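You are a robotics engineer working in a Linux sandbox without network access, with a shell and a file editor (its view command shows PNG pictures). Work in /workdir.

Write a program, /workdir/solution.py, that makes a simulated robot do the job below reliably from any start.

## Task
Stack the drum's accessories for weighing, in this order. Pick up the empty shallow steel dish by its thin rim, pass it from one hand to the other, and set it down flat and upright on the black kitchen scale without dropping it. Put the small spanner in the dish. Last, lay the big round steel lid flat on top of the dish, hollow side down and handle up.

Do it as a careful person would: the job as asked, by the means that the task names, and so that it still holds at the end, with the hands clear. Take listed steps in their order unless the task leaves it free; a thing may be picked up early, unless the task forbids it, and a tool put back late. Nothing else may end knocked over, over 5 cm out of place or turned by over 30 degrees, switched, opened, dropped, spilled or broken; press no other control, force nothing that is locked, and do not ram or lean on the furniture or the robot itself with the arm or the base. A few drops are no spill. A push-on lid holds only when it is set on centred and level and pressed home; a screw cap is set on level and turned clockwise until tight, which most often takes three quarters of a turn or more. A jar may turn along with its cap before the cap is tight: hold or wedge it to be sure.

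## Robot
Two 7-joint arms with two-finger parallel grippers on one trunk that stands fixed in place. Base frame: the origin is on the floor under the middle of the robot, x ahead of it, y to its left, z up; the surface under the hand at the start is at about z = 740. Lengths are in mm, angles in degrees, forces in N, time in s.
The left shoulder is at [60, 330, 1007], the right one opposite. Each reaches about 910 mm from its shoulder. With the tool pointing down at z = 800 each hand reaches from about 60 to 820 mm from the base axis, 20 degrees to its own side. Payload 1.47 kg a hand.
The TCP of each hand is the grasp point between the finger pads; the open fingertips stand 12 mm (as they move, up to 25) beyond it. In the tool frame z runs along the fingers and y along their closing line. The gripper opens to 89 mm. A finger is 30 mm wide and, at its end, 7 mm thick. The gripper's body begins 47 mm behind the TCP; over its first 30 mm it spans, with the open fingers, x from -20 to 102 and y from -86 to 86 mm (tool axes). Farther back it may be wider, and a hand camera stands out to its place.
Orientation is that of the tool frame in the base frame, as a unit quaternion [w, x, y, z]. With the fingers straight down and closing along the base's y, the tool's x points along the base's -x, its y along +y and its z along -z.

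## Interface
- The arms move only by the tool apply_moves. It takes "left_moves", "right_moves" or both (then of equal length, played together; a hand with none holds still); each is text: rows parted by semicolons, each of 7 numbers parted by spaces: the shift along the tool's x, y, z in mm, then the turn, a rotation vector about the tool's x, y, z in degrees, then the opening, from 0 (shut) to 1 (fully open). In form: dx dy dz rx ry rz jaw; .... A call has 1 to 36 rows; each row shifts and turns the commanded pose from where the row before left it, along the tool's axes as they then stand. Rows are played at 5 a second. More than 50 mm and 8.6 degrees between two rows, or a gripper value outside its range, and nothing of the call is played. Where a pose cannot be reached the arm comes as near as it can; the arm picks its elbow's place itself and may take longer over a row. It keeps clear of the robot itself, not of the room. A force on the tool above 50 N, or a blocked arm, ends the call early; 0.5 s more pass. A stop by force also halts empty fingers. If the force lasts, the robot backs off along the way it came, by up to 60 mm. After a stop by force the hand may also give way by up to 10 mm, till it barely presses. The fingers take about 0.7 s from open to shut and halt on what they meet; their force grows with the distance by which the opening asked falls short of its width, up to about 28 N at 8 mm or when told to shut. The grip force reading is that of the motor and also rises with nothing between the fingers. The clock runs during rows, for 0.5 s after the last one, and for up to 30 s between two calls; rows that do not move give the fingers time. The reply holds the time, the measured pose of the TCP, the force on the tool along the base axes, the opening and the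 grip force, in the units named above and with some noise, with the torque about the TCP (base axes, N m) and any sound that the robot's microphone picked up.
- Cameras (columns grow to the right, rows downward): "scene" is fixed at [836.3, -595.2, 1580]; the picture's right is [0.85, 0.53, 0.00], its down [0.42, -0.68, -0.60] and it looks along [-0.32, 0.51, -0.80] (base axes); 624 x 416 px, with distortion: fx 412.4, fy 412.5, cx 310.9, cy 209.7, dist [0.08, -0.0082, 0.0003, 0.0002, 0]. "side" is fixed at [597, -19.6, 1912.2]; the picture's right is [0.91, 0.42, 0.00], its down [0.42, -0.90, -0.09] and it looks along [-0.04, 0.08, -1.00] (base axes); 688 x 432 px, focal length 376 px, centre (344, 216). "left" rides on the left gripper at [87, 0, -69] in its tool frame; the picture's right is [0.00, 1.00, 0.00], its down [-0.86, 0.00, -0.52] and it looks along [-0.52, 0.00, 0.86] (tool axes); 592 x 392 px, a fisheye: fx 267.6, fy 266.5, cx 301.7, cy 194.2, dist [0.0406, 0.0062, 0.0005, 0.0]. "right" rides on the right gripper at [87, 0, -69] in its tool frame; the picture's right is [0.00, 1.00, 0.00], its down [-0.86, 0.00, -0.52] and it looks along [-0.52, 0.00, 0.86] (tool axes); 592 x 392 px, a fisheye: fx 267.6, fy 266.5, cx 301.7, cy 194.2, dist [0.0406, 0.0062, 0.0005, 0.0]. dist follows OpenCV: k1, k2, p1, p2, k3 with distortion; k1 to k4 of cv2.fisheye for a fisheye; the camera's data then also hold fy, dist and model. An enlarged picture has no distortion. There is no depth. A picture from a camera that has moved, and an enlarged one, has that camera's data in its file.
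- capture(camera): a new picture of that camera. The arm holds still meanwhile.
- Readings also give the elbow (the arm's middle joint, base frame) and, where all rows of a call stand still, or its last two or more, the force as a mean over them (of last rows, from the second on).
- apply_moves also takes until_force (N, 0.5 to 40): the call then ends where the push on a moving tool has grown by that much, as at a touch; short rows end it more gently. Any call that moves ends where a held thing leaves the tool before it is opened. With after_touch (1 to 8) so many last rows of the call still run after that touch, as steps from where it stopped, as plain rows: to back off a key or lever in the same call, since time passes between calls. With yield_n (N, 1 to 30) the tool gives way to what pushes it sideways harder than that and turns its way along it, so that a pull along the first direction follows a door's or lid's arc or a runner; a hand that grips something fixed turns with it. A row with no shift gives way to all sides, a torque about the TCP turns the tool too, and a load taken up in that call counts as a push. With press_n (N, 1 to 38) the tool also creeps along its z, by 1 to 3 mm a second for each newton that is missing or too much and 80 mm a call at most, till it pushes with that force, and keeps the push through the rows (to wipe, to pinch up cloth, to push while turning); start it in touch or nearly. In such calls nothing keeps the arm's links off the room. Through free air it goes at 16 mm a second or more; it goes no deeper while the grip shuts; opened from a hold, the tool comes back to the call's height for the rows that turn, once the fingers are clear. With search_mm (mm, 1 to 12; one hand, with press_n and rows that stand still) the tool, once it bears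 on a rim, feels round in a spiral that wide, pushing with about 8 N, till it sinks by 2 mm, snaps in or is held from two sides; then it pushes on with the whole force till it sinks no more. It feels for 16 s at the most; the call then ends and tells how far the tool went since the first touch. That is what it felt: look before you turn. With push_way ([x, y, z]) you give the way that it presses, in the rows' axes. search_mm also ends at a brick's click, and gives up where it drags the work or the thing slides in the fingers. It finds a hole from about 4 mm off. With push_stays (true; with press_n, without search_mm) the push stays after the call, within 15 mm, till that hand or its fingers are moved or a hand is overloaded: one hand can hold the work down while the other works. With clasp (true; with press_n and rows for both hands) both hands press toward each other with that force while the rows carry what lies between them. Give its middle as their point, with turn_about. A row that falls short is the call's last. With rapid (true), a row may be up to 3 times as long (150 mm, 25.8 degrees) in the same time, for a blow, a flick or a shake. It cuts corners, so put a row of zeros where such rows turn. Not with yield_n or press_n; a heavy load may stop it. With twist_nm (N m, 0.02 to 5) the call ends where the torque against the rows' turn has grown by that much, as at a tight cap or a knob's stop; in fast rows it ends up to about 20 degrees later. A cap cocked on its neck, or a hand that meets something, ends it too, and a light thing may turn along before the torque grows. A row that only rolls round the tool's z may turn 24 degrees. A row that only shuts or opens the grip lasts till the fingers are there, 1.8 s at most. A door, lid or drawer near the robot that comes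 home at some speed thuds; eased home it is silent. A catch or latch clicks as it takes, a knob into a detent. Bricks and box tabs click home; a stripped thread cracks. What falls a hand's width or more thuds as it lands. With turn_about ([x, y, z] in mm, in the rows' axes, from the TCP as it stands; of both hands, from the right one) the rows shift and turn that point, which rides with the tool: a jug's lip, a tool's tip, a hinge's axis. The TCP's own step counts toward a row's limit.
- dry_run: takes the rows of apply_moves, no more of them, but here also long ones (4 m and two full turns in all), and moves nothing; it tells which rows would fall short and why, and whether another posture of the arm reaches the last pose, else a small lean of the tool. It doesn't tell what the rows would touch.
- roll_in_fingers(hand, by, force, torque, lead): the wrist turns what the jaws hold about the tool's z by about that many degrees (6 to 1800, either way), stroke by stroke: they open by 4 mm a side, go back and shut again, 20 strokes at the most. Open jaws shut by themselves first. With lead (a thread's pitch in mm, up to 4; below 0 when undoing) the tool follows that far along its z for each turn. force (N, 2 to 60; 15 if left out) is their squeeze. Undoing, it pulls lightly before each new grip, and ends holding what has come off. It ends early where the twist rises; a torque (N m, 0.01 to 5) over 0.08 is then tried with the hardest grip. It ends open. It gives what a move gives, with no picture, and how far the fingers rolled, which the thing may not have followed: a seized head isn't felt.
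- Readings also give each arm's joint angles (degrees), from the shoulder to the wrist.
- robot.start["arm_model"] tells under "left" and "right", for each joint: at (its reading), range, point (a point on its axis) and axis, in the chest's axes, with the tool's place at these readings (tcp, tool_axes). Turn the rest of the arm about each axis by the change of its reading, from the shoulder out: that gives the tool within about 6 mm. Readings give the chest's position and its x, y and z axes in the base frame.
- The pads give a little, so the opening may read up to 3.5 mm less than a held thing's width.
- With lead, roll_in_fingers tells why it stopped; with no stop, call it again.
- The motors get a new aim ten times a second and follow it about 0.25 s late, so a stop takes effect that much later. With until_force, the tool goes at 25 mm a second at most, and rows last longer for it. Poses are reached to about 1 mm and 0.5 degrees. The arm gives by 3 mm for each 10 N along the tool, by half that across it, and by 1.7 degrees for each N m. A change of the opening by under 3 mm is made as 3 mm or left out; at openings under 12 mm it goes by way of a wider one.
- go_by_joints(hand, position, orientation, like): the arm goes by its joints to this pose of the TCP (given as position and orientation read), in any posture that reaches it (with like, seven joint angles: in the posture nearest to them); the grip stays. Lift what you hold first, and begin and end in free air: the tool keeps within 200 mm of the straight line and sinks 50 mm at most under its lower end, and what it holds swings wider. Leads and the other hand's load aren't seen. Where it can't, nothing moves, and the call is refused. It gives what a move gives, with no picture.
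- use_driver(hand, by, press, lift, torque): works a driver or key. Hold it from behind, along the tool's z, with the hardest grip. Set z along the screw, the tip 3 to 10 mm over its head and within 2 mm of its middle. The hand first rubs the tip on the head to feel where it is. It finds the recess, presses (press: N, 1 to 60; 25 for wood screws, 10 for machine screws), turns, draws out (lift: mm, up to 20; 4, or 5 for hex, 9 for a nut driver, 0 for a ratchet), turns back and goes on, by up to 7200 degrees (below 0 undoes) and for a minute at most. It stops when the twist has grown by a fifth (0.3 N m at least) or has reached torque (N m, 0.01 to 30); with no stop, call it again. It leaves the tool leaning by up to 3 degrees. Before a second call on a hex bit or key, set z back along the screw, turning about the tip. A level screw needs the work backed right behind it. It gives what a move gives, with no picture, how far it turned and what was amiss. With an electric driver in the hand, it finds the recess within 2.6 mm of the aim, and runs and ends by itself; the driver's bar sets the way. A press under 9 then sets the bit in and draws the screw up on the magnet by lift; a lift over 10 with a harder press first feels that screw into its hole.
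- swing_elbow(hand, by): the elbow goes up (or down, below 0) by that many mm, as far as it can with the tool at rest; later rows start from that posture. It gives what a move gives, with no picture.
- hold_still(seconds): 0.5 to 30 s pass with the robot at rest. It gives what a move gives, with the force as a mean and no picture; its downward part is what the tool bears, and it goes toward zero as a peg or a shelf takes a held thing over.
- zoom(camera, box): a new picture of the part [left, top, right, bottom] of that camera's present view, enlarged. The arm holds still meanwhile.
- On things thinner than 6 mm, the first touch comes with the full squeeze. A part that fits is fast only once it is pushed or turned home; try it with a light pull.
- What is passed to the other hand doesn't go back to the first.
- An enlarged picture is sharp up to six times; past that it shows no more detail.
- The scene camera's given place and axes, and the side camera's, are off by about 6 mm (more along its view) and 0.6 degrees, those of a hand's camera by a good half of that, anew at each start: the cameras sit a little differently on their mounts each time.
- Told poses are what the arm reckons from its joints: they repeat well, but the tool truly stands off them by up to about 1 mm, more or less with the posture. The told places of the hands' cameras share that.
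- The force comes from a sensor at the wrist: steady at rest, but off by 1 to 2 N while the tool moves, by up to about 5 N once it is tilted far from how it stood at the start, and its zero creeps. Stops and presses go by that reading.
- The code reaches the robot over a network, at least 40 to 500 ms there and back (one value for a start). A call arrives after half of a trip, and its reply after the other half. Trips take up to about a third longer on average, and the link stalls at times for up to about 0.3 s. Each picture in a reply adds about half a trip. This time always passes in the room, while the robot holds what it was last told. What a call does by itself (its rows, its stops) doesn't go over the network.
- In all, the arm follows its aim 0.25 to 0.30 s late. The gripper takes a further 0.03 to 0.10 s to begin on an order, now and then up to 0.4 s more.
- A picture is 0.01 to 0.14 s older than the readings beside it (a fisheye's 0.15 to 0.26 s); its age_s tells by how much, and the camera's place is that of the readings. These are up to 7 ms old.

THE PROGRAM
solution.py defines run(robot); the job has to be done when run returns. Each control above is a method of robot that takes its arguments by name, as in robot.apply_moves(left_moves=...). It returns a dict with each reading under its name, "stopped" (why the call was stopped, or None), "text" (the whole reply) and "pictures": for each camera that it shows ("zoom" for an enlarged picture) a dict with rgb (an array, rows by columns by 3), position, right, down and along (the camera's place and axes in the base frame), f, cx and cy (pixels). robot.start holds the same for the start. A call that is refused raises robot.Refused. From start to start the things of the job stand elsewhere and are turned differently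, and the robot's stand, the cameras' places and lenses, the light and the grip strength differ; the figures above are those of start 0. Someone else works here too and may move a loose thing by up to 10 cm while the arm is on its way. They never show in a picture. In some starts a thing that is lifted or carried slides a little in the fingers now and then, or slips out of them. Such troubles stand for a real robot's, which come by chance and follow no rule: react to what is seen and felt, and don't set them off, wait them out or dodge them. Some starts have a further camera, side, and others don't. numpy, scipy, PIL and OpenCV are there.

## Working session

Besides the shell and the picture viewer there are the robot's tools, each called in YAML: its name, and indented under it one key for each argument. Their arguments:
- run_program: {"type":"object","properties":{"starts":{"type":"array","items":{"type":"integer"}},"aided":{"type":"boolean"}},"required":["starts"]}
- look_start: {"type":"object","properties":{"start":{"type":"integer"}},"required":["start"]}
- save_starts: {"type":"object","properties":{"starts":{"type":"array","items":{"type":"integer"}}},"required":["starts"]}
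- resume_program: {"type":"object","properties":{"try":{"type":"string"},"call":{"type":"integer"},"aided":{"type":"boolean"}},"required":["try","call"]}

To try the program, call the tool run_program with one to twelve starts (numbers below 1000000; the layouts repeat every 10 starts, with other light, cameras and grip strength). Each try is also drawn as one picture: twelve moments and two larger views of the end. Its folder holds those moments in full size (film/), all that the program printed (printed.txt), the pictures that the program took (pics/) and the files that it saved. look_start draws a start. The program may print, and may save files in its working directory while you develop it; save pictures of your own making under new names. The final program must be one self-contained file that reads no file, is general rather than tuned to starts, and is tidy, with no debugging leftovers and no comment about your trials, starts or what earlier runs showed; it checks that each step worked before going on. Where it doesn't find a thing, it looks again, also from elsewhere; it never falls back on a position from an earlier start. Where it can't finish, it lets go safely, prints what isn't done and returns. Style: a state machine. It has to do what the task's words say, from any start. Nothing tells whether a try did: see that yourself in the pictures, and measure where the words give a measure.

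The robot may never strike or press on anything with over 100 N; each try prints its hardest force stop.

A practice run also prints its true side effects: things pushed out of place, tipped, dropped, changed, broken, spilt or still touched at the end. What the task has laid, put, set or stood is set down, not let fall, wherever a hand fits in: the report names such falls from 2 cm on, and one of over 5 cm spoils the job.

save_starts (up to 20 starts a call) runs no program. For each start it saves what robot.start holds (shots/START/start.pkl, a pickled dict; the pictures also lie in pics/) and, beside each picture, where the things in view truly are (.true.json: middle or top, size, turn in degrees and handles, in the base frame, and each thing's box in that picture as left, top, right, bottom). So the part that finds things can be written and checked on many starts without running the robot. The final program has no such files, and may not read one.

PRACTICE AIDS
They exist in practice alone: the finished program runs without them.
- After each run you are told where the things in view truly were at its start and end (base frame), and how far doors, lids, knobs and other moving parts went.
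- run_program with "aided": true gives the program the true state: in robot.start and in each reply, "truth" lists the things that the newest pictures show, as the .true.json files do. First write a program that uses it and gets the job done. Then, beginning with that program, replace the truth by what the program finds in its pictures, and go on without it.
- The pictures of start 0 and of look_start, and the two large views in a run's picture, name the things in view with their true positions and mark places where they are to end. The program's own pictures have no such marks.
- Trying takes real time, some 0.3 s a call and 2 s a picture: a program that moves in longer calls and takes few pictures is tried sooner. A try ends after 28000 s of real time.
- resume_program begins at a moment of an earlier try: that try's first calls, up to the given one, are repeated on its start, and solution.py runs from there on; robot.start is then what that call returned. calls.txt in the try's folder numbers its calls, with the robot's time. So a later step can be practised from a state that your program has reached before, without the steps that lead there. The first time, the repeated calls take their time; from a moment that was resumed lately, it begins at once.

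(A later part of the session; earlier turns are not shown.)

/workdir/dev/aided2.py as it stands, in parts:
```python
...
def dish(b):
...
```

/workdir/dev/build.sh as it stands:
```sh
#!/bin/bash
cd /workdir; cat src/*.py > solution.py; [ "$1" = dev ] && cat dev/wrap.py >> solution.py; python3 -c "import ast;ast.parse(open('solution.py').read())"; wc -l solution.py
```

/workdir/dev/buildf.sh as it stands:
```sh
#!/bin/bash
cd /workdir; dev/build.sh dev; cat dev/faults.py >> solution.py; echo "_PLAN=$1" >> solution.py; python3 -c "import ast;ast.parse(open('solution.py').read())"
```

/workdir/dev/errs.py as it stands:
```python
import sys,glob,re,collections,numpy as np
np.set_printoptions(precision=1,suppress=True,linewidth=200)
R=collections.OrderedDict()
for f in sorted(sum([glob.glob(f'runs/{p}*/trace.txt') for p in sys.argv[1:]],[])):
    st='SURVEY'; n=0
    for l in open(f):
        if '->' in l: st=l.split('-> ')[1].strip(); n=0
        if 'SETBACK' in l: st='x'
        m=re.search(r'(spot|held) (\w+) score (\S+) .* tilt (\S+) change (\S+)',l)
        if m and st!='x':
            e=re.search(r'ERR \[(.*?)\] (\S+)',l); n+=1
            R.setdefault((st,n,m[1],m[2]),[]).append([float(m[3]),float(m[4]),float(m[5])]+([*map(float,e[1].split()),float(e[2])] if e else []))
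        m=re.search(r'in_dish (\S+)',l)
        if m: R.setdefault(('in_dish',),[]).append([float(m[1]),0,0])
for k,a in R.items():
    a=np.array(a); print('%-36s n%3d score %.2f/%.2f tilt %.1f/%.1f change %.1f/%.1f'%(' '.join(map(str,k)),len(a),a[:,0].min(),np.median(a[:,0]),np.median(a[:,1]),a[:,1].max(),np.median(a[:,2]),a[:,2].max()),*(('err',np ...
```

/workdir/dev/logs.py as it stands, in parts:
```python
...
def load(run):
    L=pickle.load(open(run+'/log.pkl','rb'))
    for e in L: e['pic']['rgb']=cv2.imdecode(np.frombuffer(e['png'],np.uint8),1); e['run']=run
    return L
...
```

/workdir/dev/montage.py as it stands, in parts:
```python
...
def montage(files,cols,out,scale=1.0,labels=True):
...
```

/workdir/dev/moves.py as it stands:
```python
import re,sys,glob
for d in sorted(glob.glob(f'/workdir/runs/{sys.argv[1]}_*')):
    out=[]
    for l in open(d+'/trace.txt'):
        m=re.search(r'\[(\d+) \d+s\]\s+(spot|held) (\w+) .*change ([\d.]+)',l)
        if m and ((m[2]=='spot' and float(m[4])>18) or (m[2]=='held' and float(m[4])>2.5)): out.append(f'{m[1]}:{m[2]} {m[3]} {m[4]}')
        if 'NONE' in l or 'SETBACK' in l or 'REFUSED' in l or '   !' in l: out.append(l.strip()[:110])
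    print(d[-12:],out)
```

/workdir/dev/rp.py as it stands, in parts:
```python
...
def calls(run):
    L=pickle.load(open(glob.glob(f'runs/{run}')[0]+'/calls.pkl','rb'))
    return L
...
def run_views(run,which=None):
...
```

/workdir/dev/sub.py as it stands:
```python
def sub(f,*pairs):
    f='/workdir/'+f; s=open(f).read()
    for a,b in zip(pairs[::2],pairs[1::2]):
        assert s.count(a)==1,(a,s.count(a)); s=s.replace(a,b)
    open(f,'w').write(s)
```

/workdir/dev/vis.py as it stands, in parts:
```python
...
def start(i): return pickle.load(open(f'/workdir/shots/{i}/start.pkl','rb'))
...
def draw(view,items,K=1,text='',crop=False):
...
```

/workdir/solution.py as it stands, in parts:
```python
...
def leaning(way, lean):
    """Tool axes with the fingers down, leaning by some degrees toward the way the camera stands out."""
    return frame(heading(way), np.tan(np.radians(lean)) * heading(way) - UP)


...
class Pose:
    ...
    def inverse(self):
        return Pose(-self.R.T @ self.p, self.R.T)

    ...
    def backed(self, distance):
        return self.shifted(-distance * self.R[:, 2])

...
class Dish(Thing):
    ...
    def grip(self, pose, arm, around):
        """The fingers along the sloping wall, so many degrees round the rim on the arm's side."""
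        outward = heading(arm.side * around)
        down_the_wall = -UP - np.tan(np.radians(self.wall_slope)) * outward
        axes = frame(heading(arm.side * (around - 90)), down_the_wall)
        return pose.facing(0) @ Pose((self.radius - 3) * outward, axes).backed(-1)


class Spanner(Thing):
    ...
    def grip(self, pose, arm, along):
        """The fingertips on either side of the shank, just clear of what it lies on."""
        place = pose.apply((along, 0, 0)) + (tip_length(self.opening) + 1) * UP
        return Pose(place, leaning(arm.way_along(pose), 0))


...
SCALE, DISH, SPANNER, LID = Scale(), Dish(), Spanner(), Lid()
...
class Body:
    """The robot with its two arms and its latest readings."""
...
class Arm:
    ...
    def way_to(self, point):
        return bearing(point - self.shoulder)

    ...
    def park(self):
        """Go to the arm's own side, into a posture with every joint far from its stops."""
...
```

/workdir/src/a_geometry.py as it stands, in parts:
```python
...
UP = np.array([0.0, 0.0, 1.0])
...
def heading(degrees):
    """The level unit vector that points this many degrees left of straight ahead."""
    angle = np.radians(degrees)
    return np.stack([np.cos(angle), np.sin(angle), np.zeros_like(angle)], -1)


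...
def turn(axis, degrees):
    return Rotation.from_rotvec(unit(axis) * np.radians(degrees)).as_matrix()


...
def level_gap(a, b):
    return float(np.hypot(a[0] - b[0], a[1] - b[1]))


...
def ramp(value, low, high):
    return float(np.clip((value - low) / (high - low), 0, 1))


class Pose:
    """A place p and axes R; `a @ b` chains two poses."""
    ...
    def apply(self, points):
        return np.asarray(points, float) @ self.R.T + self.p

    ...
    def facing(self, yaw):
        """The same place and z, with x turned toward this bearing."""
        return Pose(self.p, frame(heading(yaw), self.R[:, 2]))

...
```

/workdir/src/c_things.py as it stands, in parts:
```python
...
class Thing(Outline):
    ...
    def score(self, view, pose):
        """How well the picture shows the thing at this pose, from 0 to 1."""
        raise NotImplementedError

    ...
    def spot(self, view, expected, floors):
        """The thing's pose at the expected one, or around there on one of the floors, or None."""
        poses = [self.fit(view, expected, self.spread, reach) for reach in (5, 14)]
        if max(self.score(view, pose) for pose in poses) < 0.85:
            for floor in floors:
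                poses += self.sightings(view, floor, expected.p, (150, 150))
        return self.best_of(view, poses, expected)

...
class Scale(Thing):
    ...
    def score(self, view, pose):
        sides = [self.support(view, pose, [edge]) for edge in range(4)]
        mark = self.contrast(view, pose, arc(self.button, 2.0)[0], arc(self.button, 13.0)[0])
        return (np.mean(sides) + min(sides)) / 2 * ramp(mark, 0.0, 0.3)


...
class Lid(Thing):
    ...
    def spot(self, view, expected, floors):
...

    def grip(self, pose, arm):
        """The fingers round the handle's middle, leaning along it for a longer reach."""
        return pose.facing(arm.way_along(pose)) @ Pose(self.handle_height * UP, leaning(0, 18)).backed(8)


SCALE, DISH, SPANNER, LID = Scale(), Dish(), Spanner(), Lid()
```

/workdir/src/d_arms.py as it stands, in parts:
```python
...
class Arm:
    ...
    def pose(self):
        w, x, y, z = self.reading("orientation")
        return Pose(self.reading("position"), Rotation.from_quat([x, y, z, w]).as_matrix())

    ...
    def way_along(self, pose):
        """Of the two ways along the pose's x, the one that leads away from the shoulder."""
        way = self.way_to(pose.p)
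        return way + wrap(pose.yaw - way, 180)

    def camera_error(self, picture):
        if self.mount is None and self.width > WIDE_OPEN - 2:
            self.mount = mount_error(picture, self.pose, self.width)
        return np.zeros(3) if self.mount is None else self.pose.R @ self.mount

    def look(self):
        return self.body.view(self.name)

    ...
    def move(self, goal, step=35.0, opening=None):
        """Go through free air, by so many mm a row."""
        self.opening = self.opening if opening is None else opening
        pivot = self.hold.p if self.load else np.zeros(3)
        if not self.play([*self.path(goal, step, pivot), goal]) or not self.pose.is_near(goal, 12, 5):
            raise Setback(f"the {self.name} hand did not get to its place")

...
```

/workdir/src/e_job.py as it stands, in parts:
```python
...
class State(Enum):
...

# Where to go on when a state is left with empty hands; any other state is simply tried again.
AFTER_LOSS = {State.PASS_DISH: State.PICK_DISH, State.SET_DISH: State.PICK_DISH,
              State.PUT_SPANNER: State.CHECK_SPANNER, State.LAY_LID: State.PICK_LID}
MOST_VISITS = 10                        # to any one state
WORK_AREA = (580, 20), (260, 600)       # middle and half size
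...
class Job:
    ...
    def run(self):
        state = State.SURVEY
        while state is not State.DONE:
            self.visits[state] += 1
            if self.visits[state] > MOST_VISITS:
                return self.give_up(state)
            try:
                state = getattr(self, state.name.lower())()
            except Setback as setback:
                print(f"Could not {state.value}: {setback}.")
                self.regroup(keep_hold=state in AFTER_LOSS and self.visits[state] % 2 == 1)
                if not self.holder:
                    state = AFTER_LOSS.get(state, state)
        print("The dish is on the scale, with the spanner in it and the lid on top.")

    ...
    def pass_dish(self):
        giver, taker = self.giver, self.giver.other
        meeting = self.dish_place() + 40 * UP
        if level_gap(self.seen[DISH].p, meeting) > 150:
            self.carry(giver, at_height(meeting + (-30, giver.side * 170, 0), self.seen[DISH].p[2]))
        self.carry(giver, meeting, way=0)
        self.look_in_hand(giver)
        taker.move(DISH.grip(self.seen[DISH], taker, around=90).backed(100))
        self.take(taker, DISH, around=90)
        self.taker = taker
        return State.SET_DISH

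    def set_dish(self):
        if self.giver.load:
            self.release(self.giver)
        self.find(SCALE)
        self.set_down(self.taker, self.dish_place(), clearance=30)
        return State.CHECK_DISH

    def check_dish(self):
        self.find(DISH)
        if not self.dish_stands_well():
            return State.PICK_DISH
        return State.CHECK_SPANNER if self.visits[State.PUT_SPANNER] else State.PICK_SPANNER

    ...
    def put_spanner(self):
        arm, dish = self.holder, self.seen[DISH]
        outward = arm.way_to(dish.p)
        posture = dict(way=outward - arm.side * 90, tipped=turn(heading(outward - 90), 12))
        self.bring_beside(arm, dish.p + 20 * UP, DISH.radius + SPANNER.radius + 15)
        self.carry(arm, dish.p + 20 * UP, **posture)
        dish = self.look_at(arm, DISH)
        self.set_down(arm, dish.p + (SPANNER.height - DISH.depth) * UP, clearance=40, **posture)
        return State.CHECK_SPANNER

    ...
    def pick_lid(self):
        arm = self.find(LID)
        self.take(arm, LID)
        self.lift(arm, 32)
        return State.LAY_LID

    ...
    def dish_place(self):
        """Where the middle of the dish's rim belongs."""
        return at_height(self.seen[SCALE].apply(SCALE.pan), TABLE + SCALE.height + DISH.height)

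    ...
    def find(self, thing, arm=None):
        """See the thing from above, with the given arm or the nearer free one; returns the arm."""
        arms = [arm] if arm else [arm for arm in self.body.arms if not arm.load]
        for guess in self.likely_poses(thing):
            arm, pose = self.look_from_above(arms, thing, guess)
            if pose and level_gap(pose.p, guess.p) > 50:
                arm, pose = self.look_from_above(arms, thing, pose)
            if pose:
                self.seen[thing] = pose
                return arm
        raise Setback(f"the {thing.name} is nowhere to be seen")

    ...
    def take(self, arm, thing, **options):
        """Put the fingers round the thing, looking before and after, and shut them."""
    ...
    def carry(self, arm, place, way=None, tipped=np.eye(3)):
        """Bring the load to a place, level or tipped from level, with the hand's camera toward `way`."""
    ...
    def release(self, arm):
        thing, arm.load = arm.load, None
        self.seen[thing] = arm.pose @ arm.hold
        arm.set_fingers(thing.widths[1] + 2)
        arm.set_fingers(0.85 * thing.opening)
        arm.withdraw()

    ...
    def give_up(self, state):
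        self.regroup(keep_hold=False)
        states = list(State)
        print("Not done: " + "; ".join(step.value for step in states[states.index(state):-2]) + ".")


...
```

```bash
cd /workdir && python3 - <<'E'
import pickle,numpy as np
L=pickle.load(open('runs/013_start34/calls.pkl','rb'))
for i,(n,kw,r) in enumerate(L):
    if i>=132 and isinstance(r,dict):
        t=[x['centre'] for x in r.get('truth',[]) if x['name']=='steel parts dish']
        if t or i<139: print(i,n,r.get('left_position'),t)
E
ls runs/013_start34/film
```

```text
132 apply_moves [565.9, 41.6, 927.3] [[657.0, 8.0, 779.0]]
133 capture None [[657.0, 8.0, 779.0]]
134 apply_moves [615.2, -8.0, 818.5] [[657.0, 9.0, 779.0]]
135 capture None [[657.0, 9.0, 779.0]]
136 apply_moves [737.6, 81.3, 817.3] [[700.0, 49.0, 782.0]]
137 apply_moves [737.7, 81.8, 816.0] [[701.0, 49.0, 783.0]]
138 apply_moves [735.9, 82.5, 842.6] [[701.0, 50.0, 779.0]]
139 apply_moves [735.9, 82.4, 843.3] [[701.0, 50.0, 779.0]]
140 apply_moves [735.0, 83.1, 856.6] [[701.0, 50.0, 779.0]]
141 apply_moves [735.0, 83.2, 856.5] [[701.0, 50.0, 779.0]]
142 apply_moves [732.5, 83.6, 876.9] [[701.0, 50.0, 779.0]]
143 apply_moves [732.6, 83.9, 876.9] [[701.0, 50.0, 779.0]]
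144 apply_moves [730.1, 84.1, 896.4] [[701.0, 50.0, 779.0]]
145 apply_moves [730.2, 84.3, 897.1] [[701.0, 50.0, 779.0]]
146 apply_moves [728.7, 84.6, 905.7] [[701.0, 50.0, 779.0]]
147 apply_moves [729.0, 84.6, 905.9] [[701.0, 50.0, 779.0]]
148 apply_moves [728.6, 85.3, 915.1] [[701.0, 50.0, 779.0]]
149 apply_moves [728.6, 85.3, 915.0] [[701.0, 50.0, 779.0]]
150 go_by_joints [450.3, 370.6, 1000.3] [[701.0, 50.0, 779.0]]
151 apply_moves [450.3, 370.6, 1000.0] [[701.0, 50.0, 779.0]]
152 apply_moves [450.3, 370.6, 1000.0] [[701.0, 50.0, 779.0]]
153 apply_moves [450.2, 370.6, 1000.0] [[701.0, 50.0, 779.0]]
00_0s.png
01_30s.png
02_48s.png
03_73s.png
04_91s.png
05_111s.png
06_131s.png
07_160s.png
08_189s.png
09_241s.png
10_286s.png
11_325s.png
```

```bash
cd /workdir && cat dev/rp.py | head -50
```

```text
from data import *
for f in sorted(glob.glob('/workdir/src/[de]*.py')): exec(compile(open(f).read(),f,'exec'))
def calls(run):
    L=pickle.load(open(glob.glob(f'runs/{run}')[0]+'/calls.pkl','rb'))
    return L
def dec(p): return dict(p,rgb=cv2.imdecode(np.frombuffer(p['png'],np.uint8),1))
def run_views(run,which=None):
    L=calls(run); s=dict(L[0][2]); s['pictures']={c:dec(p) for c,p in s['pictures'].items()}; C=corr(s); read=s; T={}
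    for i,(name,kw,r) in enumerate(L):
        if isinstance(r,str): continue
        for t in r.get('truth',[]): T[t['name']]=t
        if 'clock' in r: read=r
        if name=='capture' and (which is None or i in which):
            cam=kw['camera']; v=View(dec(r['pictures'][cam]),hands(read),hp(read,cam).R@C[cam] if cam in C else np.zeros(3))
            v.T=dict(T); v.name=run.replace('_start','/')+f' #{i} '+cam; v.cam=cam; v.i=i; v.read=read; v.tool=hp(read,cam) if cam in C else None; yield v
if __name__=='__main__':
    ims=[]
    for a in sys.argv[3:]:
        run,idx,*th=a.split(':')
        for v in run_views(run.replace('/','_start'),None if idx=='all' else [int(k) for k in idx.split(',')]):
            items=[(eval(t),true_pose(v.T,eval(t)),(0,255,0)) for t in th]
            ims.append(draw(v,items,1,v.name+''.join(' %.2f'%t.score(v,t.fit(v,p,t.spread,4)) for t,p,_ in items)))
    montage(ims,int(sys.argv[1]),'dev/m.png',float(sys.argv[2]))
def tagged(pattern,key):
    import re
    for d in sorted(glob.glob('runs/'+pattern)):
        if not os.path.exists(d+'/trace.txt'): continue
        lines={int(re.match(r'\[(\d+)',l).group(1)):l for l in open(d+'/trace.txt') if re.search(key,l)}
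        for v in run_views(d[5:],lines): v.line=lines[v.i]; yield v
```

```bash
cd /workdir && cat > dev/t20.py <<'E'
from rp import *
import re
np.set_printoptions(precision=1,suppress=True)
ims=[]
for d in sorted(glob.glob('runs/01[01]_*')):
    L=open(d+'/trace.txt').read().split('\n')
    k=[i for i,l in enumerate(L) if '-> PICK_SPANNER' in l][0]
    n=int(re.match(r'\[(\d+)',L[k]).group(1))
    sc=[l for l in L if 'spot scale' in l]
    P=[]
    for l in sc:
        m=re.search(r'at \[(.*?)\] yaw (\S+)',l); P.append(Pose([float(x) for x in m[1].split()],turn(UP,float(m[2]))))
    for v in run_views(d[5:],[n]):
        p=SCALE.spot(v,P[-1],SCALE.floors)
        print(d[-3:],None if p is None else ('%.2f'%SCALE.score(v,p),p.apply(SCALE.pan)-P[0].apply(SCALE.pan)),end=' | ')
        if len(ims)<3: ims.append(draw(v,[(SCALE,p or P[-1],(0,255,0))],1,v.name))
montage(ims,3,'dev/m.png',.7)
E
python3 dev/t20.py
```

```text
100 ('0.94', array([-0. , -1.5, -0. ])) | 101 ('0.95', array([ 1.3, -1. , -0. ])) | 102 ('0.94', array([ 0.6, -0.7, -0. ])) | 103 ('0.97', array([ 1.,  0., -0.])) | 104 ('0.94', array([ 0.8, -0.6, -0. ])) | 105 ('0.95', array([ 0.4, -0.6, -0. ])) | 106 ('0.94', array([ 0.6, -1. , -0. ])) | 107 ('0.95', array([-0. , -0.8,  0. ])) | 108 ('0.95', array([ 0.7, -1. ,  0. ])) | 109 ('0.95', array([ 0.4, -1. , -0. ])) | 110 ('0.95', array([ 0.4, -0.7, -0. ])) | 111 ('0.95', array([ 0.4, -0.8, -0. ])) | 200 ('0.95', array([ 1.3, -0.5, -0. ])) | 211 ('0.95', array([ 0.1, -0.2,  0. ])) | 222 ('0.94', array([ 0.4, -0.7, -0. ])) | 233 ('0.96', array([0.4, 0.5, 0. ])) | 244 ('0.95', array([ 0.7, -0.6, -0. ])) | 255 ('0.94', array([ 0.7, -1. , -0. ])) | 266 ('0.95', array([ 0.5, -0.8, -0. ])) | 277 ('0.97', array([ 0.7, -0.5, -0. ])) | 288 ('0.96', array([ 0.7, -0.2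, -0. ])) | 299 ('0.96', array([ 0.5, -0.6, -0. ])) | 301 ('0.94', array([ 1. ,  0.3, -0. ])) | 312 ('0.94', array([ 0.5, -0.2, -0. ])) | 
```

View /workdir/dev/m.png

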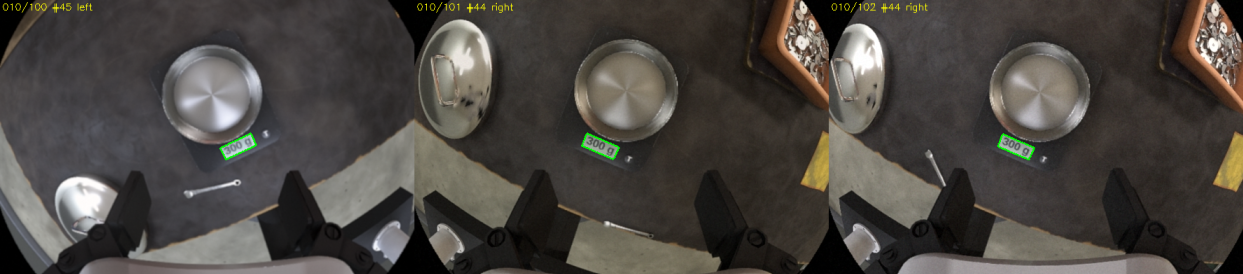

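```bash
cd /workdir && python3 - <<'E'
exec(open('/workdir/dev/sub.py').read())
sub('src/e_job.py',
'''            self.release(self.giver)
        self.find(SCALE)
''','''            self.release(self.giver)
        if self.visits[State.SET_DISH] > 1:  # held over the scale, the dish may hide it
            self.carry(self.taker, self.dish_place() + (-30, self.taker.side * 110, 50))
        self.find(SCALE)
''',
'''    def check_dish(self):
        self.find(DISH)
''','''    def check_dish(self):
        arm = self.find(DISH)
        self.seen[SCALE] = SCALE.spot(arm.look(), self.seen[SCALE], SCALE.floors) or self.seen[SCALE]
''',
'''        states = list(State)
        print("Not done: " + "; ".join(step.value for step in states[states.index(state):-2]) + ".")
''','''        steps = list(State)
        undone = steps[steps.index(state):steps.index(State.CLEAR_HANDS)] or [state]
        print("Not done: " + "; ".join(step.value for step in undone) + ".")
''')
E
dev/buildf.sh "{0:'_blind(SCALE,range(2,13))',1:'_leave(LID,4,.45)',2:'_leave(DISH,5,.5)',5:'_blind(DISH,(5,))',8:'_deny(\"dish_stands_well\",(1,))',6:'_blind(LID,(2,),\"spot_in_hand\")'}"
```

```text
1116 solution.py
```

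run_program:
  starts: [30,31,32,35,38,16]
  aided: true

```text
start 30: the program ran to its end; ended at 230 s after 132 calls; force stops 0; side effects: none; picture: runs/014_start30/film.png
truly, at the start (base frame, mm): steel parts dish middle [619.0, -304.0, 761.0], turned -60.0 degrees; kitchen scale pan top [708.0, 10.0, 758.0], turned -90.0 degrees; spanner middle [542.0, 94.0, 743.0], turned 80.0 degrees; drum lid middle [569.0, 398.0, 772.0], turned -120.0 degrees; kitchen scale tare button middle [604.0, -45.0, 759.0], slid to -0.0 (shut 0.0, open 2.0); kitchen scale middle [690.0, 10.0, 749.0], turned -90.0 degrees
truly, at the end (base frame, mm): steel parts dish middle [709.0, 10.0, 779.0], turned -14.0 degrees; kitchen scale pan top [708.0, 10.0, 758.0], turned -90.0 degrees; spanner middle [710.0, 11.0, 775.0], turned 64.0 degrees; drum lid middle [707.0, 8.0, 811.0], turned 154.0 degrees; kitchen scale tare button middle [604.0, -45.0, 759.0], slid to -0.0 (shut 0.0, open 2.0)
truly, parts that move: kitchen scale tare button slides from 0 (shut) to 2 (open) mm: -0 at the start, -0 to -0 on the way, -0 at the end
TEST _blind(SCALE,range(2,13))
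Could not set the dish on the scale: the scale is nowhere to be seen.
The dish is on the scale, with the spanner in it and the lid on top.

start 31: the program ran to its end; ended at 272 s after 143 calls; force stops 0; side effects: none; picture: runs/014_start31/film.png
truly, at the start (base frame, mm): steel parts dish middle [608.0, -322.0, 761.0], turned -142.0 degrees; kitchen scale pan top [708.0, -40.0, 758.0], turned -90.0 degrees; spanner middle [442.0, -168.0, 743.0], turned 94.0 degrees; drum lid middle [600.0, 330.0, 772.0], turned -143.0 degrees; kitchen scale tare button middle [604.0, -95.0, 759.0], slid to -0.0 (shut 0.0, open 2.0)
truly, at the end (base frame, mm): steel parts dish middle [709.0, -43.0, 779.0], turned -96.0 degrees; kitchen scale pan top [708.0, -40.0, 758.0], turned -90.0 degrees; spanner middle [711.0, -43.0, 775.0], turned 114.0 degrees; drum lid middle [708.0, -45.0, 811.0], turned 150.0 degrees; kitchen scale tare button middle [604.0, -95.0, 759.0], slid to -0.0 (shut 0.0, open 2.0)
truly, parts that move: kitchen scale tare button slides from 0 (shut) to 2 (open) mm: -0 at the start, -0 to -0 on the way, -0 at the end
TEST _leave(LID,4,.45)
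Could not pick up the dish: the dish is not where it was.
Could not lay the lid on the dish: the lid slipped out of the left hand.
The dish is on the scale, with the spanner in it and the lid on top.

start 32: the program ran to its end; ended at 290 s after 135 calls; force stops 0; side effects: none; picture: runs/014_start32/film.png
truly, at the start (base frame, mm): steel parts dish middle [573.0, -311.0, 761.0], turned -158.0 degrees; kitchen scale pan top [708.0, -40.0, 758.0], turned -90.0 degrees; spanner middle [470.0, 90.0, 743.0], turned 44.0 degrees; drum lid middle [585.0, 400.0, 772.0], turned -134.0 degrees; kitchen scale tare button middle [604.0, -95.0, 759.0], slid to -0.0 (shut 0.0, open 2.0); kitchen scale middle [690.0, -40.0, 749.0], turned -90.0 degrees
truly, at the end (base frame, mm): steel parts dish middle [707.0, -42.0, 779.0], turned -113.0 degrees; kitchen scale pan top [708.0, -40.0, 758.0], turned -90.0 degrees; spanner middle [709.0, -42.0, 775.0], turned -120.0 degrees; drum lid middle [705.0, -44.0, 811.0], turned 150.0 degrees; kitchen scale tare button middle [604.0, -95.0, 759.0], slid to -0.0 (shut 0.0, open 2.0)
truly, parts that move: kitchen scale tare button slides from 0 (shut) to 2 (open) mm: -0 at the start, -0 to -0 on the way, -0 at the end
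TEST _leave(DISH,5,.5)
Could not set the dish on the scale: the dish slipped out of the left hand.
The dish is on the scale, with the spanner in it and the lid on top.

start 35: the program ran to its end; ended at 212 s after 118 calls; force stops 0; side effects: none; picture: runs/014_start35/film.png
truly, at the start (base frame, mm): steel parts dish middle [594.0, -357.0, 761.0], turned 126.0 degrees; kitchen scale pan top [658.0, 10.0, 758.0], turned -90.0 degrees; spanner middle [403.0, -248.0, 743.0], turned -71.0 degrees; drum lid middle [602.0, 342.0, 772.0], turned 163.0 degrees; kitchen scale tare button middle [554.0, -45.0, 759.0], slid to -0.0 (shut 0.0, open 2.0); kitchen scale middle [640.0, 10.0, 749.0], turned -90.0 degrees
truly, at the end (base frame, mm): steel parts dish middle [659.0, 10.0, 779.0], turned 170.0 degrees; kitchen scale pan top [658.0, 10.0, 758.0], turned -90.0 degrees; spanner middle [661.0, 9.0, 775.0], turned 120.0 degrees; drum lid middle [659.0, 11.0, 811.0], turned 152.0 degrees; kitchen scale tare button middle [554.0, -45.0, 759.0], slid to -0.0 (shut 0.0, open 2.0); polishing cloth middle [743.0, -582.0, 741.0], its own corners [[654.0, -510.0, 742.0], [671.0, -667.0, 741.0], [828.0, -652.0, 741.0], [811.0, -496.0, 741.0]], 100% lying open
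truly, parts that move: kitchen scale tare button slides from 0 (shut) to 2 (open) mm: -0 at the start, -0 to -0 on the way, -0 at the end
TEST _blind(DISH,(5,))
Could not pass the dish to the other hand: the dish is not where it was.
The dish is on the scale, with the spanner in it and the lid on top.

start 38: the program ran to its end; ended at 284 s after 141 calls; force stops 0; side effects: none; picture: runs/014_start38/film.png
truly, at the start (base frame, mm): steel parts dish middle [600.0, -391.0, 761.0], turned -68.0 degrees; kitchen scale pan top [658.0, -40.0, 758.0], turned -90.0 degrees; spanner middle [508.0, -229.0, 743.0], turned 134.0 degrees; drum lid middle [501.0, 393.0, 772.0], turned -86.0 degrees; kitchen scale tare button middle [554.0, -95.0, 759.0], slid to -0.0 (shut 0.0, open 2.0); kitchen scale middle [640.0, -40.0, 749.0], turned -90.0 degrees
truly, at the end (base frame, mm): steel parts dish middle [657.0, -41.0, 779.0], turned -26.0 degrees; kitchen scale pan top [658.0, -40.0, 758.0], turned -90.0 degrees; spanner middle [657.0, -42.0, 775.0], turned -63.0 degrees; drum lid middle [655.0, -43.0, 811.0], turned 148.0 degrees
truly, parts that move: kitchen scale tare button slides from 0 (shut) to 2 (open) mm: -0 at the start, -0 to -0 on the way, -0 at the end
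TEST _deny("dish_stands_well",(1,))
Could not pick up the dish: the dish is not where it was.
The dish is on the scale, with the spanner in it and the lid on top.

start 16: the program ran to its end; ended at 266 s after 131 calls; force stops 0; side effects: none; picture: runs/014_start16/film.png
truly, at the start (base frame, mm): steel parts dish middle [522.0, -368.0, 761.0], turned -134.0 degrees; kitchen scale pan top [658.0, -40.0, 758.0], turned -90.0 degrees; spanner middle [407.0, 46.0, 743.0], turned 77.0 degrees; drum lid middle [527.0, 400.0, 772.0], turned 91.0 degrees; kitchen scale tare button middle [554.0, -95.0, 759.0], slid to -0.0 (shut 0.0, open 2.0); kitchen scale middle [640.0, -40.0, 749.0], turned -90.0 degrees
truly, at the end (base frame, mm): steel parts dish middle [661.0, -41.0, 779.0], turned -89.0 degrees; kitchen scale pan top [658.0, -40.0, 758.0], turned -90.0 degrees; spanner middle [661.0, -40.0, 775.0], turned 59.0 degrees; drum lid middle [660.0, -40.0, 811.0], turned 26.0 degrees; kitchen scale tare button middle [554.0, -95.0, 759.0], slid to -0.0 (shut 0.0, open 2.0)
truly, parts that move: kitchen scale tare button slides from 0 (shut) to 2 (open) mm: -0 at the start, -0 to -0 on the way, -0 at the end
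TEST _blind(LID,(2,),"spot_in_hand")
Could not lay the lid on the dish: the lid did not sit well in the hand.
The dish is on the scale, with the spanner in it and the lid on top.
```

```bash
cd /workdir && ls dev; python3 - <<'E'
import pickle,numpy as np,glob,re
s=pickle.load(open('shots/0/start.pkl','rb'))
m=s['arm_model']['right']
print(m['range']); print(np.round(m['point']).tolist(), m['tcp'])
Q=[]
for f in glob.glob('runs/01[01]_*/trace.txt'):
    for l in open(f):
        k=re.search(r' q \[(.*?)\]',l)
        if k: Q.append([float(x) for x in k[1].split()])
Q=np.array(Q); print(Q.min(0),Q.max(0))
E
grep -h "move\|feel" runs/010_start103/trace.txt | awk 'NR<=6' | cut -c1-170; grep -A3 "PICK_LID" runs/010_start103/trace.txt | cut -c1-170
```

```text
aided1.py
aided2.py
build.sh
buildf.sh
data.py
errs.py
f.py
faults.py
geo.py
lib0.py
lib1.py
logs.py
m.png
m2.png
m_right.png
m_scene.png
m_side.png
montage.py
moves.py
o1.txt
o2.txt
rp.py
sp.pkl
sub.py
t1.py
t10.py
t11.py
t12.py
t13.py
t14.py
t2.py
t20.py
t3.py
t4.py
t5.py
t6.py
t7.py
t8.py
t9.py
vis.py
wrap.py
[[-175.0, 175.0], [-116.0, 118.0], [-175.0, 175.0], [-3.0, 181.0], [-175.0, 175.0], [-95.0, 178.0], [-175.0, 175.0]]
[[60.0, -330.0, 0.0], [60.0, -330.0, 0.0], [39.0, -473.0, 255.0], [82.0, -448.0, 272.0], [364.0, -241.0, 299.0], [364.0, -241.0, 299.0], [422.0, -191.0, 202.0]] [422.1, -191.4, 52.4]
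[ -24.  -52.  -52.   55.  -56.   14. -127.] [ 70.  66.  59. 169.  59.  72. 136.]
[3 23s]    move right  [453.5 -70.9 942.8] off 0.8/0.5 w 88.7 F [-0.1, -0.1, 0.2] q [ 16  -9  17 137   5  35  -4]
[5 26s]    move right  [ 383.7 -347.   970.7] off 1.5/0.4 w 88.7 F [-0.1, 0.1, 0.0] q [ -4 -45   0 159   1  48  -1]
[7 29s]    move right  [ 374.8 -415.1  827.5] off 1.0/0.2 w 36.0 F [0.2, 0.0, 0.2] q [ -2 -19 -20 165  27  25  -1]
[9 31s]    move right  [ 380.3 -412.4  819.3] off 1.2/0.2 w 36.0 F [0.0, 0.0, 0.2] q [  0 -15 -22 162  30  26  -3]
[10 34s]    feel right False [ 388.5 -402.7  780.9] off 1.2/0.4 w 36.0 F [0.4, 0.0, 0.0] q [  8  -4 -24 160  50  21 -18]
[14 40s]    move right  [ 388.7 -403.   815.9] off 0.3/0.5 w 4.1 F [0.1, 0.1, -3.0] q [  2 -13 -21 161  32  26  -3]
[73 146s] -> PICK_LID
[74 149s]    park right  [ 449.9 -370.4  999.7] off 0.0/0.0 w 88.7 F [-0.1, -0.1, -0.4] q [ -2 -16  -3 128  -1  68  -5]
[75 151s]    move left  [395.9 380.5 949.1] off 1.7/0.3 w 88.7 F [-0.3, 0.5, 0.6] q [ -6 -39  -3 160  -3  41   2]
[76 151s]    spot lid score 0.90 at [457.8 392.1 763.9] yaw 101 tilt 2.3 change 4.7
```

```bash
cd /workdir && cat > dev/reach.py <<'E'

def _rows(arm,poses):
    rows=[]
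    for a,b in zip([arm.pose,*poses],poses):
        c=a.inverse()@b
        rows.append(' '.join(f'{n:.2f}' for n in [*c.p,*Rotation.from_matrix(c.R).as_rotvec(degrees=True),.5]))
    return '; '.join(rows)
def run(robot):
    import re
    body=Body(robot)
    for arm in body.arms: arm.park()
    L,R=body.arms
    shown=set()
    def test(arm,poses):
        t=robot.dry_run(**{arm.name+'_moves':_rows(arm,poses)})['text']
        k=re.sub(r'[\d.]+','',t)[:70]
        if k not in shown and len(shown)<4: shown.add(k); print('TEXT',t[:330])
        m=re.findall(r'row (\d+).*?short by ([\d.]+)',t)
        return ','.join(f'{a}:{float(b):.0f}' for a,b in m) or 'ok'
    for y in (-450,-330,-200):
        out=[]
        for x in (290,330,370,410):
            d=Pose((x,y,782)); h=Pose(d.p,leaning(R.way_to(d.p),18)).backed(195)
            h0=Pose(d.p,leaning(R.way_to(d.p),0)).backed(195)
            s=f'x{x} hover {test(R,[h])}/{test(R,[h0])} dish '
            for a in (135,95):
                g=DISH.grip(d,R,a); s+=test(R,[g.backed(50),g])+'/'
            g=LID.grip(Pose((x,y,763),turn(UP,R.way_to(d.p))),R); s+=' lid '+test(R,[g.backed(50),g])
            g=SPANNER.grip(Pose((x,y,744),turn(UP,60)),R,0); s+=' sp '+test(R,[g.backed(50),g])
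            out.append(s)
        print(y,' | '.join(out))
E
cat src/*.py dev/reach.py > solution.py
```

```text
(no output)
```

run_program:
  starts: [3]
  aided: true

```text
start 3: the program ran to its end; ended at 31 s after 74 calls; force stops 0; side effects: none; picture: runs/015_start3/film.png
truly, at the start (base frame, mm): steel parts dish middle [441.0, -353.0, 761.0], turned 110.0 degrees; kitchen scale pan top [608.0, -40.0, 758.0], turned -90.0 degrees; spanner middle [378.0, -16.0, 743.0], turned 17.0 degrees; drum lid middle [456.0, 392.0, 772.0], turned 100.0 degrees; kitchen scale tare button middle [504.0, -95.0, 759.0], slid to -0.0 (shut 0.0, open 2.0); kitchen scale middle [590.0, -40.0, 749.0], turned -90.0 degrees
truly, at the end (base frame, mm): steel parts dish middle [441.0, -353.0, 761.0], turned 110.0 degrees; kitchen scale pan top [608.0, -40.0, 758.0], turned -90.0 degrees; spanner middle [378.0, -16.0, 743.0], turned 17.0 degrees; drum lid middle [456.0, 392.0, 772.0], turned 100.0 degrees; kitchen scale tare button middle [504.0, -95.0, 759.0], slid to -0.0 (shut 0.0, open 2.0); washer middle [811.0, -373.0, 760.0], turned -90.0 degrees; kitchen scale middle [590.0, -40.0, 749.0], turned -90.0 degrees; washer middle [808.0, -297.0, 760.0], turned -90.0 degrees; wide washer middle [822.0, -345.0, 766.0], turned -88.0 degrees; polishing cloth middle [693.0, -632.0, 741.0], its own corners [[604.0, -560.0, 742.0], [621.0, -717.0, 741.0], [778.0, -702.0, 741.0], [761.0, -546.0, 741.0]], 100% lying open; washer middle [830.0, -313.0, 768.0], turned -90.0 degrees
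truly, parts that move: kitchen scale tare button slides from 0 (shut) to 2 (open) mm: -0 at the start, -0 to -0 on the way, -0 at the end
TEXT every row is in reach
-450 x290 hover ok/ok dish ok/ok/ lid ok sp ok | x330 hover ok/ok dish ok/ok/ lid ok sp ok | x370 hover ok/ok dish ok/ok/ lid ok sp ok | x410 hover ok/ok dish ok/ok/ lid ok sp ok
TEXT right hand would fall short: row 2 (row 2: joint 2, 4 at its end (1 is at the shoulder); short by 44.0 mm and 0.0 degrees; another posture of the arm reaches the last pose)
TEXT right hand would fall short: row 1, 2 (row 1: joint 2, 4 at its end (1 is at the shoulder); short by 9.0 mm and 1.0 degrees; another posture of the arm reaches the last pose)
-330 x290 hover ok/ok dish 2:44/ok/ lid 1:9 sp ok | x330 hover ok/ok dish ok/ok/ lid ok sp ok | x370 hover ok/ok dish ok/ok/ lid ok sp ok | x410 hover ok/ok dish ok/ok/ lid ok sp ok
TEXT right hand would fall short: row 1, 2 (row 1: joint 4 at its end (1 is at the shoulder); short by 17.0 mm and 3.0 degrees; another posture of the arm reaches the last pose)
-200 x290 hover ok/ok dish 1:44/ok/ lid ok sp ok | x330 hover ok/ok dish 1:17/ok/ lid ok sp ok | x370 hover ok/ok dish ok/ok/ lid ok sp ok | x410 hover ok/ok dish ok/ok/ lid ok sp ok
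```

```bash
cd /workdir && python3 - <<'E'
exec(open('/workdir/dev/sub.py').read())
sub('src/d_arms.py',
'''    def camera_error(self, picture):''','''    def lean_to_reach(self, point):
        """By how many degrees the fingers have to lean outward for the hand to get to the point."""
        return 30 * ramp(level_gap(self.shoulder, point), 695, 820)

    def camera_error(self, picture):''')
sub('src/c_things.py',
'''    def grip(self, pose, arm):
        """The fingers round the handle's middle, leaning along it for a longer reach."""
        return pose.facing(arm.way_along(pose)) @ Pose(self.handle_height * UP, leaning(0, 18)).backed(8)''',
'''    def grip(self, pose, arm, lean):
        """The fingers round the handle's middle, leaning along it for a longer reach."""
        return pose.facing(arm.way_along(pose)) @ Pose(self.handle_height * UP, leaning(0, lean)).backed(8)''')
sub('src/e_job.py',
'''        self.take(arm, LID)
''','''        self.take(arm, LID, lean=max(18, arm.lean_to_reach(self.seen[DISH].p)))
''',
'''        outward = arm.way_to(dish.p)
        posture = dict(way=outward - arm.side * 90, tipped=turn(heading(outward - 90), 12))
''','''        outward, lean = arm.way_to(dish.p), max(12, arm.lean_to_reach(dish.p))
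        posture = dict(way=outward - arm.side * 90, tipped=turn(heading(outward - 90), lean))
''',
'''        meeting = self.dish_place() + 40 * UP
''','''        meeting = self.dish_place() + 40 * UP
        around = 90 + 22 * ramp(meeting[0], 720, 770)  # far out, both hands hold the rim nearer to the robot
''',
'''        self.carry(giver, meeting, way=0)
''','''        self.carry(giver, meeting, way=giver.side * (around - 90))
''',
'''        taker.move(DISH.grip(self.seen[DISH], taker, around=90).backed(100))
        self.take(taker, DISH, around=90)
''','''        taker.move(DISH.grip(self.seen[DISH], taker, around).backed(100))
        self.take(taker, DISH, around=around)
''')
E
dev/buildf.sh "{k:'setattr(SCALE,\"pan\",(0,152,0))' for k in range(10)}"
```

```text
1121 solution.py
```

run_program:
  starts: [10,11,12]
  aided: true

```text
start 10: the program ran to its end; ended at 191 s after 103 calls; force stops 0; side effects: none; picture: runs/016_start10/film.png
truly, at the start (base frame, mm): steel parts dish middle [619.0, -304.0, 761.0], turned -60.0 degrees; kitchen scale pan top [708.0, 10.0, 758.0], turned -90.0 degrees; spanner middle [542.0, 94.0, 743.0], turned 80.0 degrees; drum lid middle [569.0, 398.0, 772.0], turned -120.0 degrees; kitchen scale tare button middle [604.0, -45.0, 759.0], slid to -0.0 (shut 0.0, open 2.0); kitchen scale middle [690.0, 10.0, 749.0], turned -90.0 degrees
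truly, at the end (base frame, mm): steel parts dish middle [753.0, 8.0, 779.0], turned -30.0 degrees; kitchen scale pan top [708.0, 10.0, 758.0], turned -90.0 degrees; spanner middle [753.0, 9.0, 775.0], turned 66.0 degrees; drum lid middle [751.0, 7.0, 811.0], turned 155.0 degrees; kitchen scale tare button middle [604.0, -45.0, 759.0], slid to -0.0 (shut 0.0, open 2.0)
truly, parts that move: kitchen scale tare button slides from 0 (shut) to 2 (open) mm: -0 at the start, -0 to -0 on the way, -0 at the end
TEST setattr(SCALE,"pan",(0,152,0))
The dish is on the scale, with the spanner in it and the lid on top.

start 11: the program ran to its end; ended at 219 s after 104 calls; force stops 0; side effects: none; picture: runs/016_start11/film.png
truly, at the start (base frame, mm): steel parts dish middle [608.0, -322.0, 761.0], turned -142.0 degrees; kitchen scale pan top [708.0, -40.0, 758.0], turned -90.0 degrees; spanner middle [442.0, -168.0, 743.0], turned 94.0 degrees; drum lid middle [600.0, 330.0, 772.0], turned -143.0 degrees; kitchen scale tare button middle [604.0, -95.0, 759.0], slid to -0.0 (shut 0.0, open 2.0); kitchen scale middle [690.0, -40.0, 749.0], turned -90.0 degrees
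truly, at the end (base frame, mm): steel parts dish middle [759.0, -43.0, 779.0], turned -112.0 degrees; kitchen scale pan top [708.0, -40.0, 758.0], turned -90.0 degrees; spanner middle [760.0, -44.0, 775.0], turned 113.0 degrees; drum lid middle [757.0, -45.0, 811.0], turned 152.0 degrees; kitchen scale tare button middle [604.0, -95.0, 759.0], slid to -0.0 (shut 0.0, open 2.0)
truly, parts that move: kitchen scale tare button slides from 0 (shut) to 2 (open) mm: -0 at the start, -0 to -0 on the way, -0 at the end
TEST setattr(SCALE,"pan",(0,152,0))
The dish is on the scale, with the spanner in it and the lid on top.

start 12: the program ran to its end; ended at 242 s after 119 calls; force stops 0; side effects: none; picture: runs/016_start12/film.png
truly, at the start (base frame, mm): steel parts dish middle [573.0, -311.0, 761.0], turned -158.0 degrees; kitchen scale pan top [708.0, -40.0, 758.0], turned -90.0 degrees; spanner middle [470.0, 90.0, 743.0], turned 44.0 degrees; drum lid middle [585.0, 400.0, 772.0], turned -134.0 degrees; kitchen scale tare button middle [604.0, -95.0, 759.0], slid to -0.0 (shut 0.0, open 2.0); kitchen scale middle [690.0, -40.0, 749.0], turned -90.0 degrees
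truly, at the end (base frame, mm): steel parts dish middle [755.0, -37.0, 779.0], turned -127.0 degrees; kitchen scale pan top [708.0, -40.0, 758.0], turned -90.0 degrees; spanner middle [758.0, -37.0, 775.0], turned -117.0 degrees; drum lid middle [753.0, -39.0, 811.0], turned 152.0 degrees; kitchen scale tare button middle [604.0, -95.0, 759.0], slid to -0.0 (shut 0.0, open 2.0)
truly, parts that move: kitchen scale tare button slides from 0 (shut) to 2 (open) mm: -0 at the start, -0 to -0 on the way, -0 at the end
TEST setattr(SCALE,"pan",(0,152,0))
Could not pick up the spanner: the spanner is not where it was.
The dish is on the scale, with the spanner in it and the lid on top.
```

```bash
cd /workdir && python3 dev/moves.py 016; python3 dev/moves.py 014 | cut -c1-260; grep -B1 "SETBACK" runs/016_start12/trace.txt | cut -c1-160; python3 dev/errs.py 016 | cut -c1-75 | grep -i "PASS\|SET_\|in_dish\|PUT\|LAY"; awk 'length>120' src/*.py; python3 -m pyflakes <(cat src/*.py) 2>&1 | head
```

```text
/016_start10 ['[46 90s]    spot scale NONE true [604.  10. 758.] tilt 0']
/016_start11 ['[45 100s]    spot scale NONE true [604. -40. 758.] tilt 0']
/016_start12 ['15:held dish 4.8', '18:held dish 4.1', '[45 93s]    spot scale NONE true [604. -40. 758.] tilt 0', '54:spot spanner 76.1', '[54 111s] SETBACK the spanner is not where it was']
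/014_start16 ['[95 194s]    held lid NONE true [662.  -41.  839.7] tilt 0', '[100 206s] SETBACK the lid did not sit well in the hand']
/014_start30 ['[33 70s]    spot scale NONE true [604.  10. 758.] tilt 0', '[37 74s]    spot scale NONE true [604.  10. 758.] tilt 0', '[39 76s]    spot scale NONE true [604.  10. 758.] tilt 0', '[41 79s]    spot scale NONE true [604.  10. 758.] tilt 0', '[43 8
/014_start31 ['8:spot dish 70.1', '[8 27s] SETBACK the dish is not where it was', '[107 202s] SETBACK the lid slipped out of the left hand', '113:spot lid 136.3']
/014_start32 ['18:held dish 4.9', '[41 96s] SETBACK the dish slipped out of the left hand', '49:spot dish 47.4']
/014_start35 ['19:held dish 5.3', '[25 56s]    spot dish NONE true [657.   9. 840.] tilt 1', '[25 56s] SETBACK the dish is not where it was']
/014_start38 ['8:spot dish 59.0', '[8 29s] SETBACK the dish is not where it was', '15:spot dish 23.5', '43:held dish 3.4']
[54 111s]    spot spanner score 0.93 at [527.9  40.  745. ] yaw 43 tilt 0.1 change 76.1 ERR [-1.1  3.   1. ] 0.3 truetilt 1
[54 111s] SETBACK the spanner is not where it was
PASS_DISH 1 held dish                n  3 score 0.81/0.82 tilt 0.6/1.2 chan
PASS_DISH 2 spot dish                n  3 score 0.81/0.85 tilt 1.2/1.5 chan
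PASS_DISH 3 spot dish                n  3 score 0.75/0.79 tilt 1.3/1.6 chan
SET_DISH 1 spot scale                n  3 score 0.88/0.92 tilt 0.0/0.0 chan
SET_DISH 2 held dish                 n  3 score 0.87/0.90 tilt 0.3/0.4 chan
PUT_SPANNER 1 spot dish              n  3 score 0.86/0.88 tilt 0.4/0.5 chan
PUT_SPANNER 2 held spanner           n  3 score 0.77/0.84 tilt 16.4/21.7 ch
in_dish                              n  3 score 0.82/0.85 tilt 0.0/0.0 chan
LAY_LID 1 spot dish                  n  3 score 0.88/0.90 tilt 1.7/1.9 chan
LAY_LID 2 held lid                   n  3 score 0.92/0.93 tilt 0.4/0.8 chan
python3.13: No module named pyflakes
```

```bash
cd /workdir && python3 dev/rp.py 3 0.7 016/10:46:SCALE 016/11:45:SCALE 016/12:45:SCALE
```

```text
(no output)
```

View /workdir/dev/m.png

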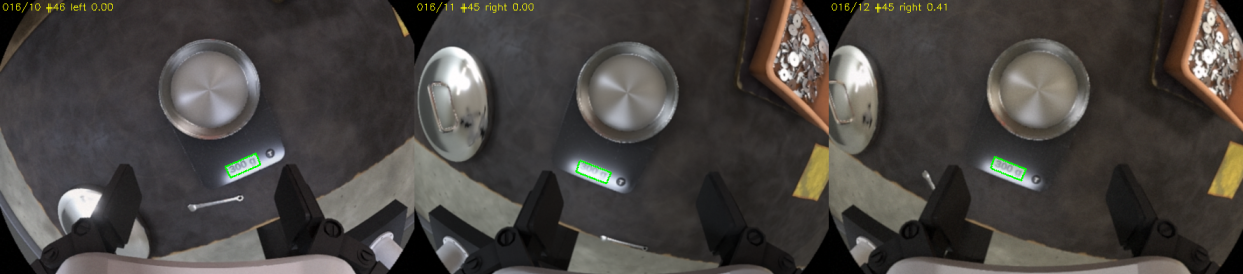

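```bash
cd /workdir && python3 - <<'E'
exec(open('/workdir/dev/sub.py').read())
sub('src/e_job.py',
'''        arm = self.find(DISH)
        self.seen[SCALE] = SCALE.spot(arm.look(), self.seen[SCALE], SCALE.floors) or self.seen[SCALE]
''','''        self.find(SCALE)
        self.find(DISH)
''',
'''            if pose and level_gap(pose.p, guess.p) > 50:
''','''            if pose and thing is not SCALE and level_gap(pose.p, guess.p) > 50:  # too aslant to grip by
''',
'''# Where to go on when a state is left with empty hands; any other state is simply tried again.
AFTER_LOSS = {State.PASS_DISH: State.PICK_DISH, State.SET_DISH: State.PICK_DISH,
              State.PUT_SPANNER: State.CHECK_SPANNER, State.LAY_LID: State.PICK_LID}
''','''# Where to go on when a setback leaves the hands empty; any other state is simply tried again.
FALL_BACK = {State.PASS_DISH: State.PICK_DISH, State.SET_DISH: State.PICK_DISH, State.CHECK_DISH: State.PICK_DISH,
             State.PUT_SPANNER: State.CHECK_SPANNER, State.LAY_LID: State.PICK_LID}
''',
'state in AFTER_LOSS and','state in FALL_BACK and',
'AFTER_LOSS.get','FALL_BACK.get')
E
dev/build.sh dev; awk 'length>120' src/*.py
```

```text
1121 solution.py
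```

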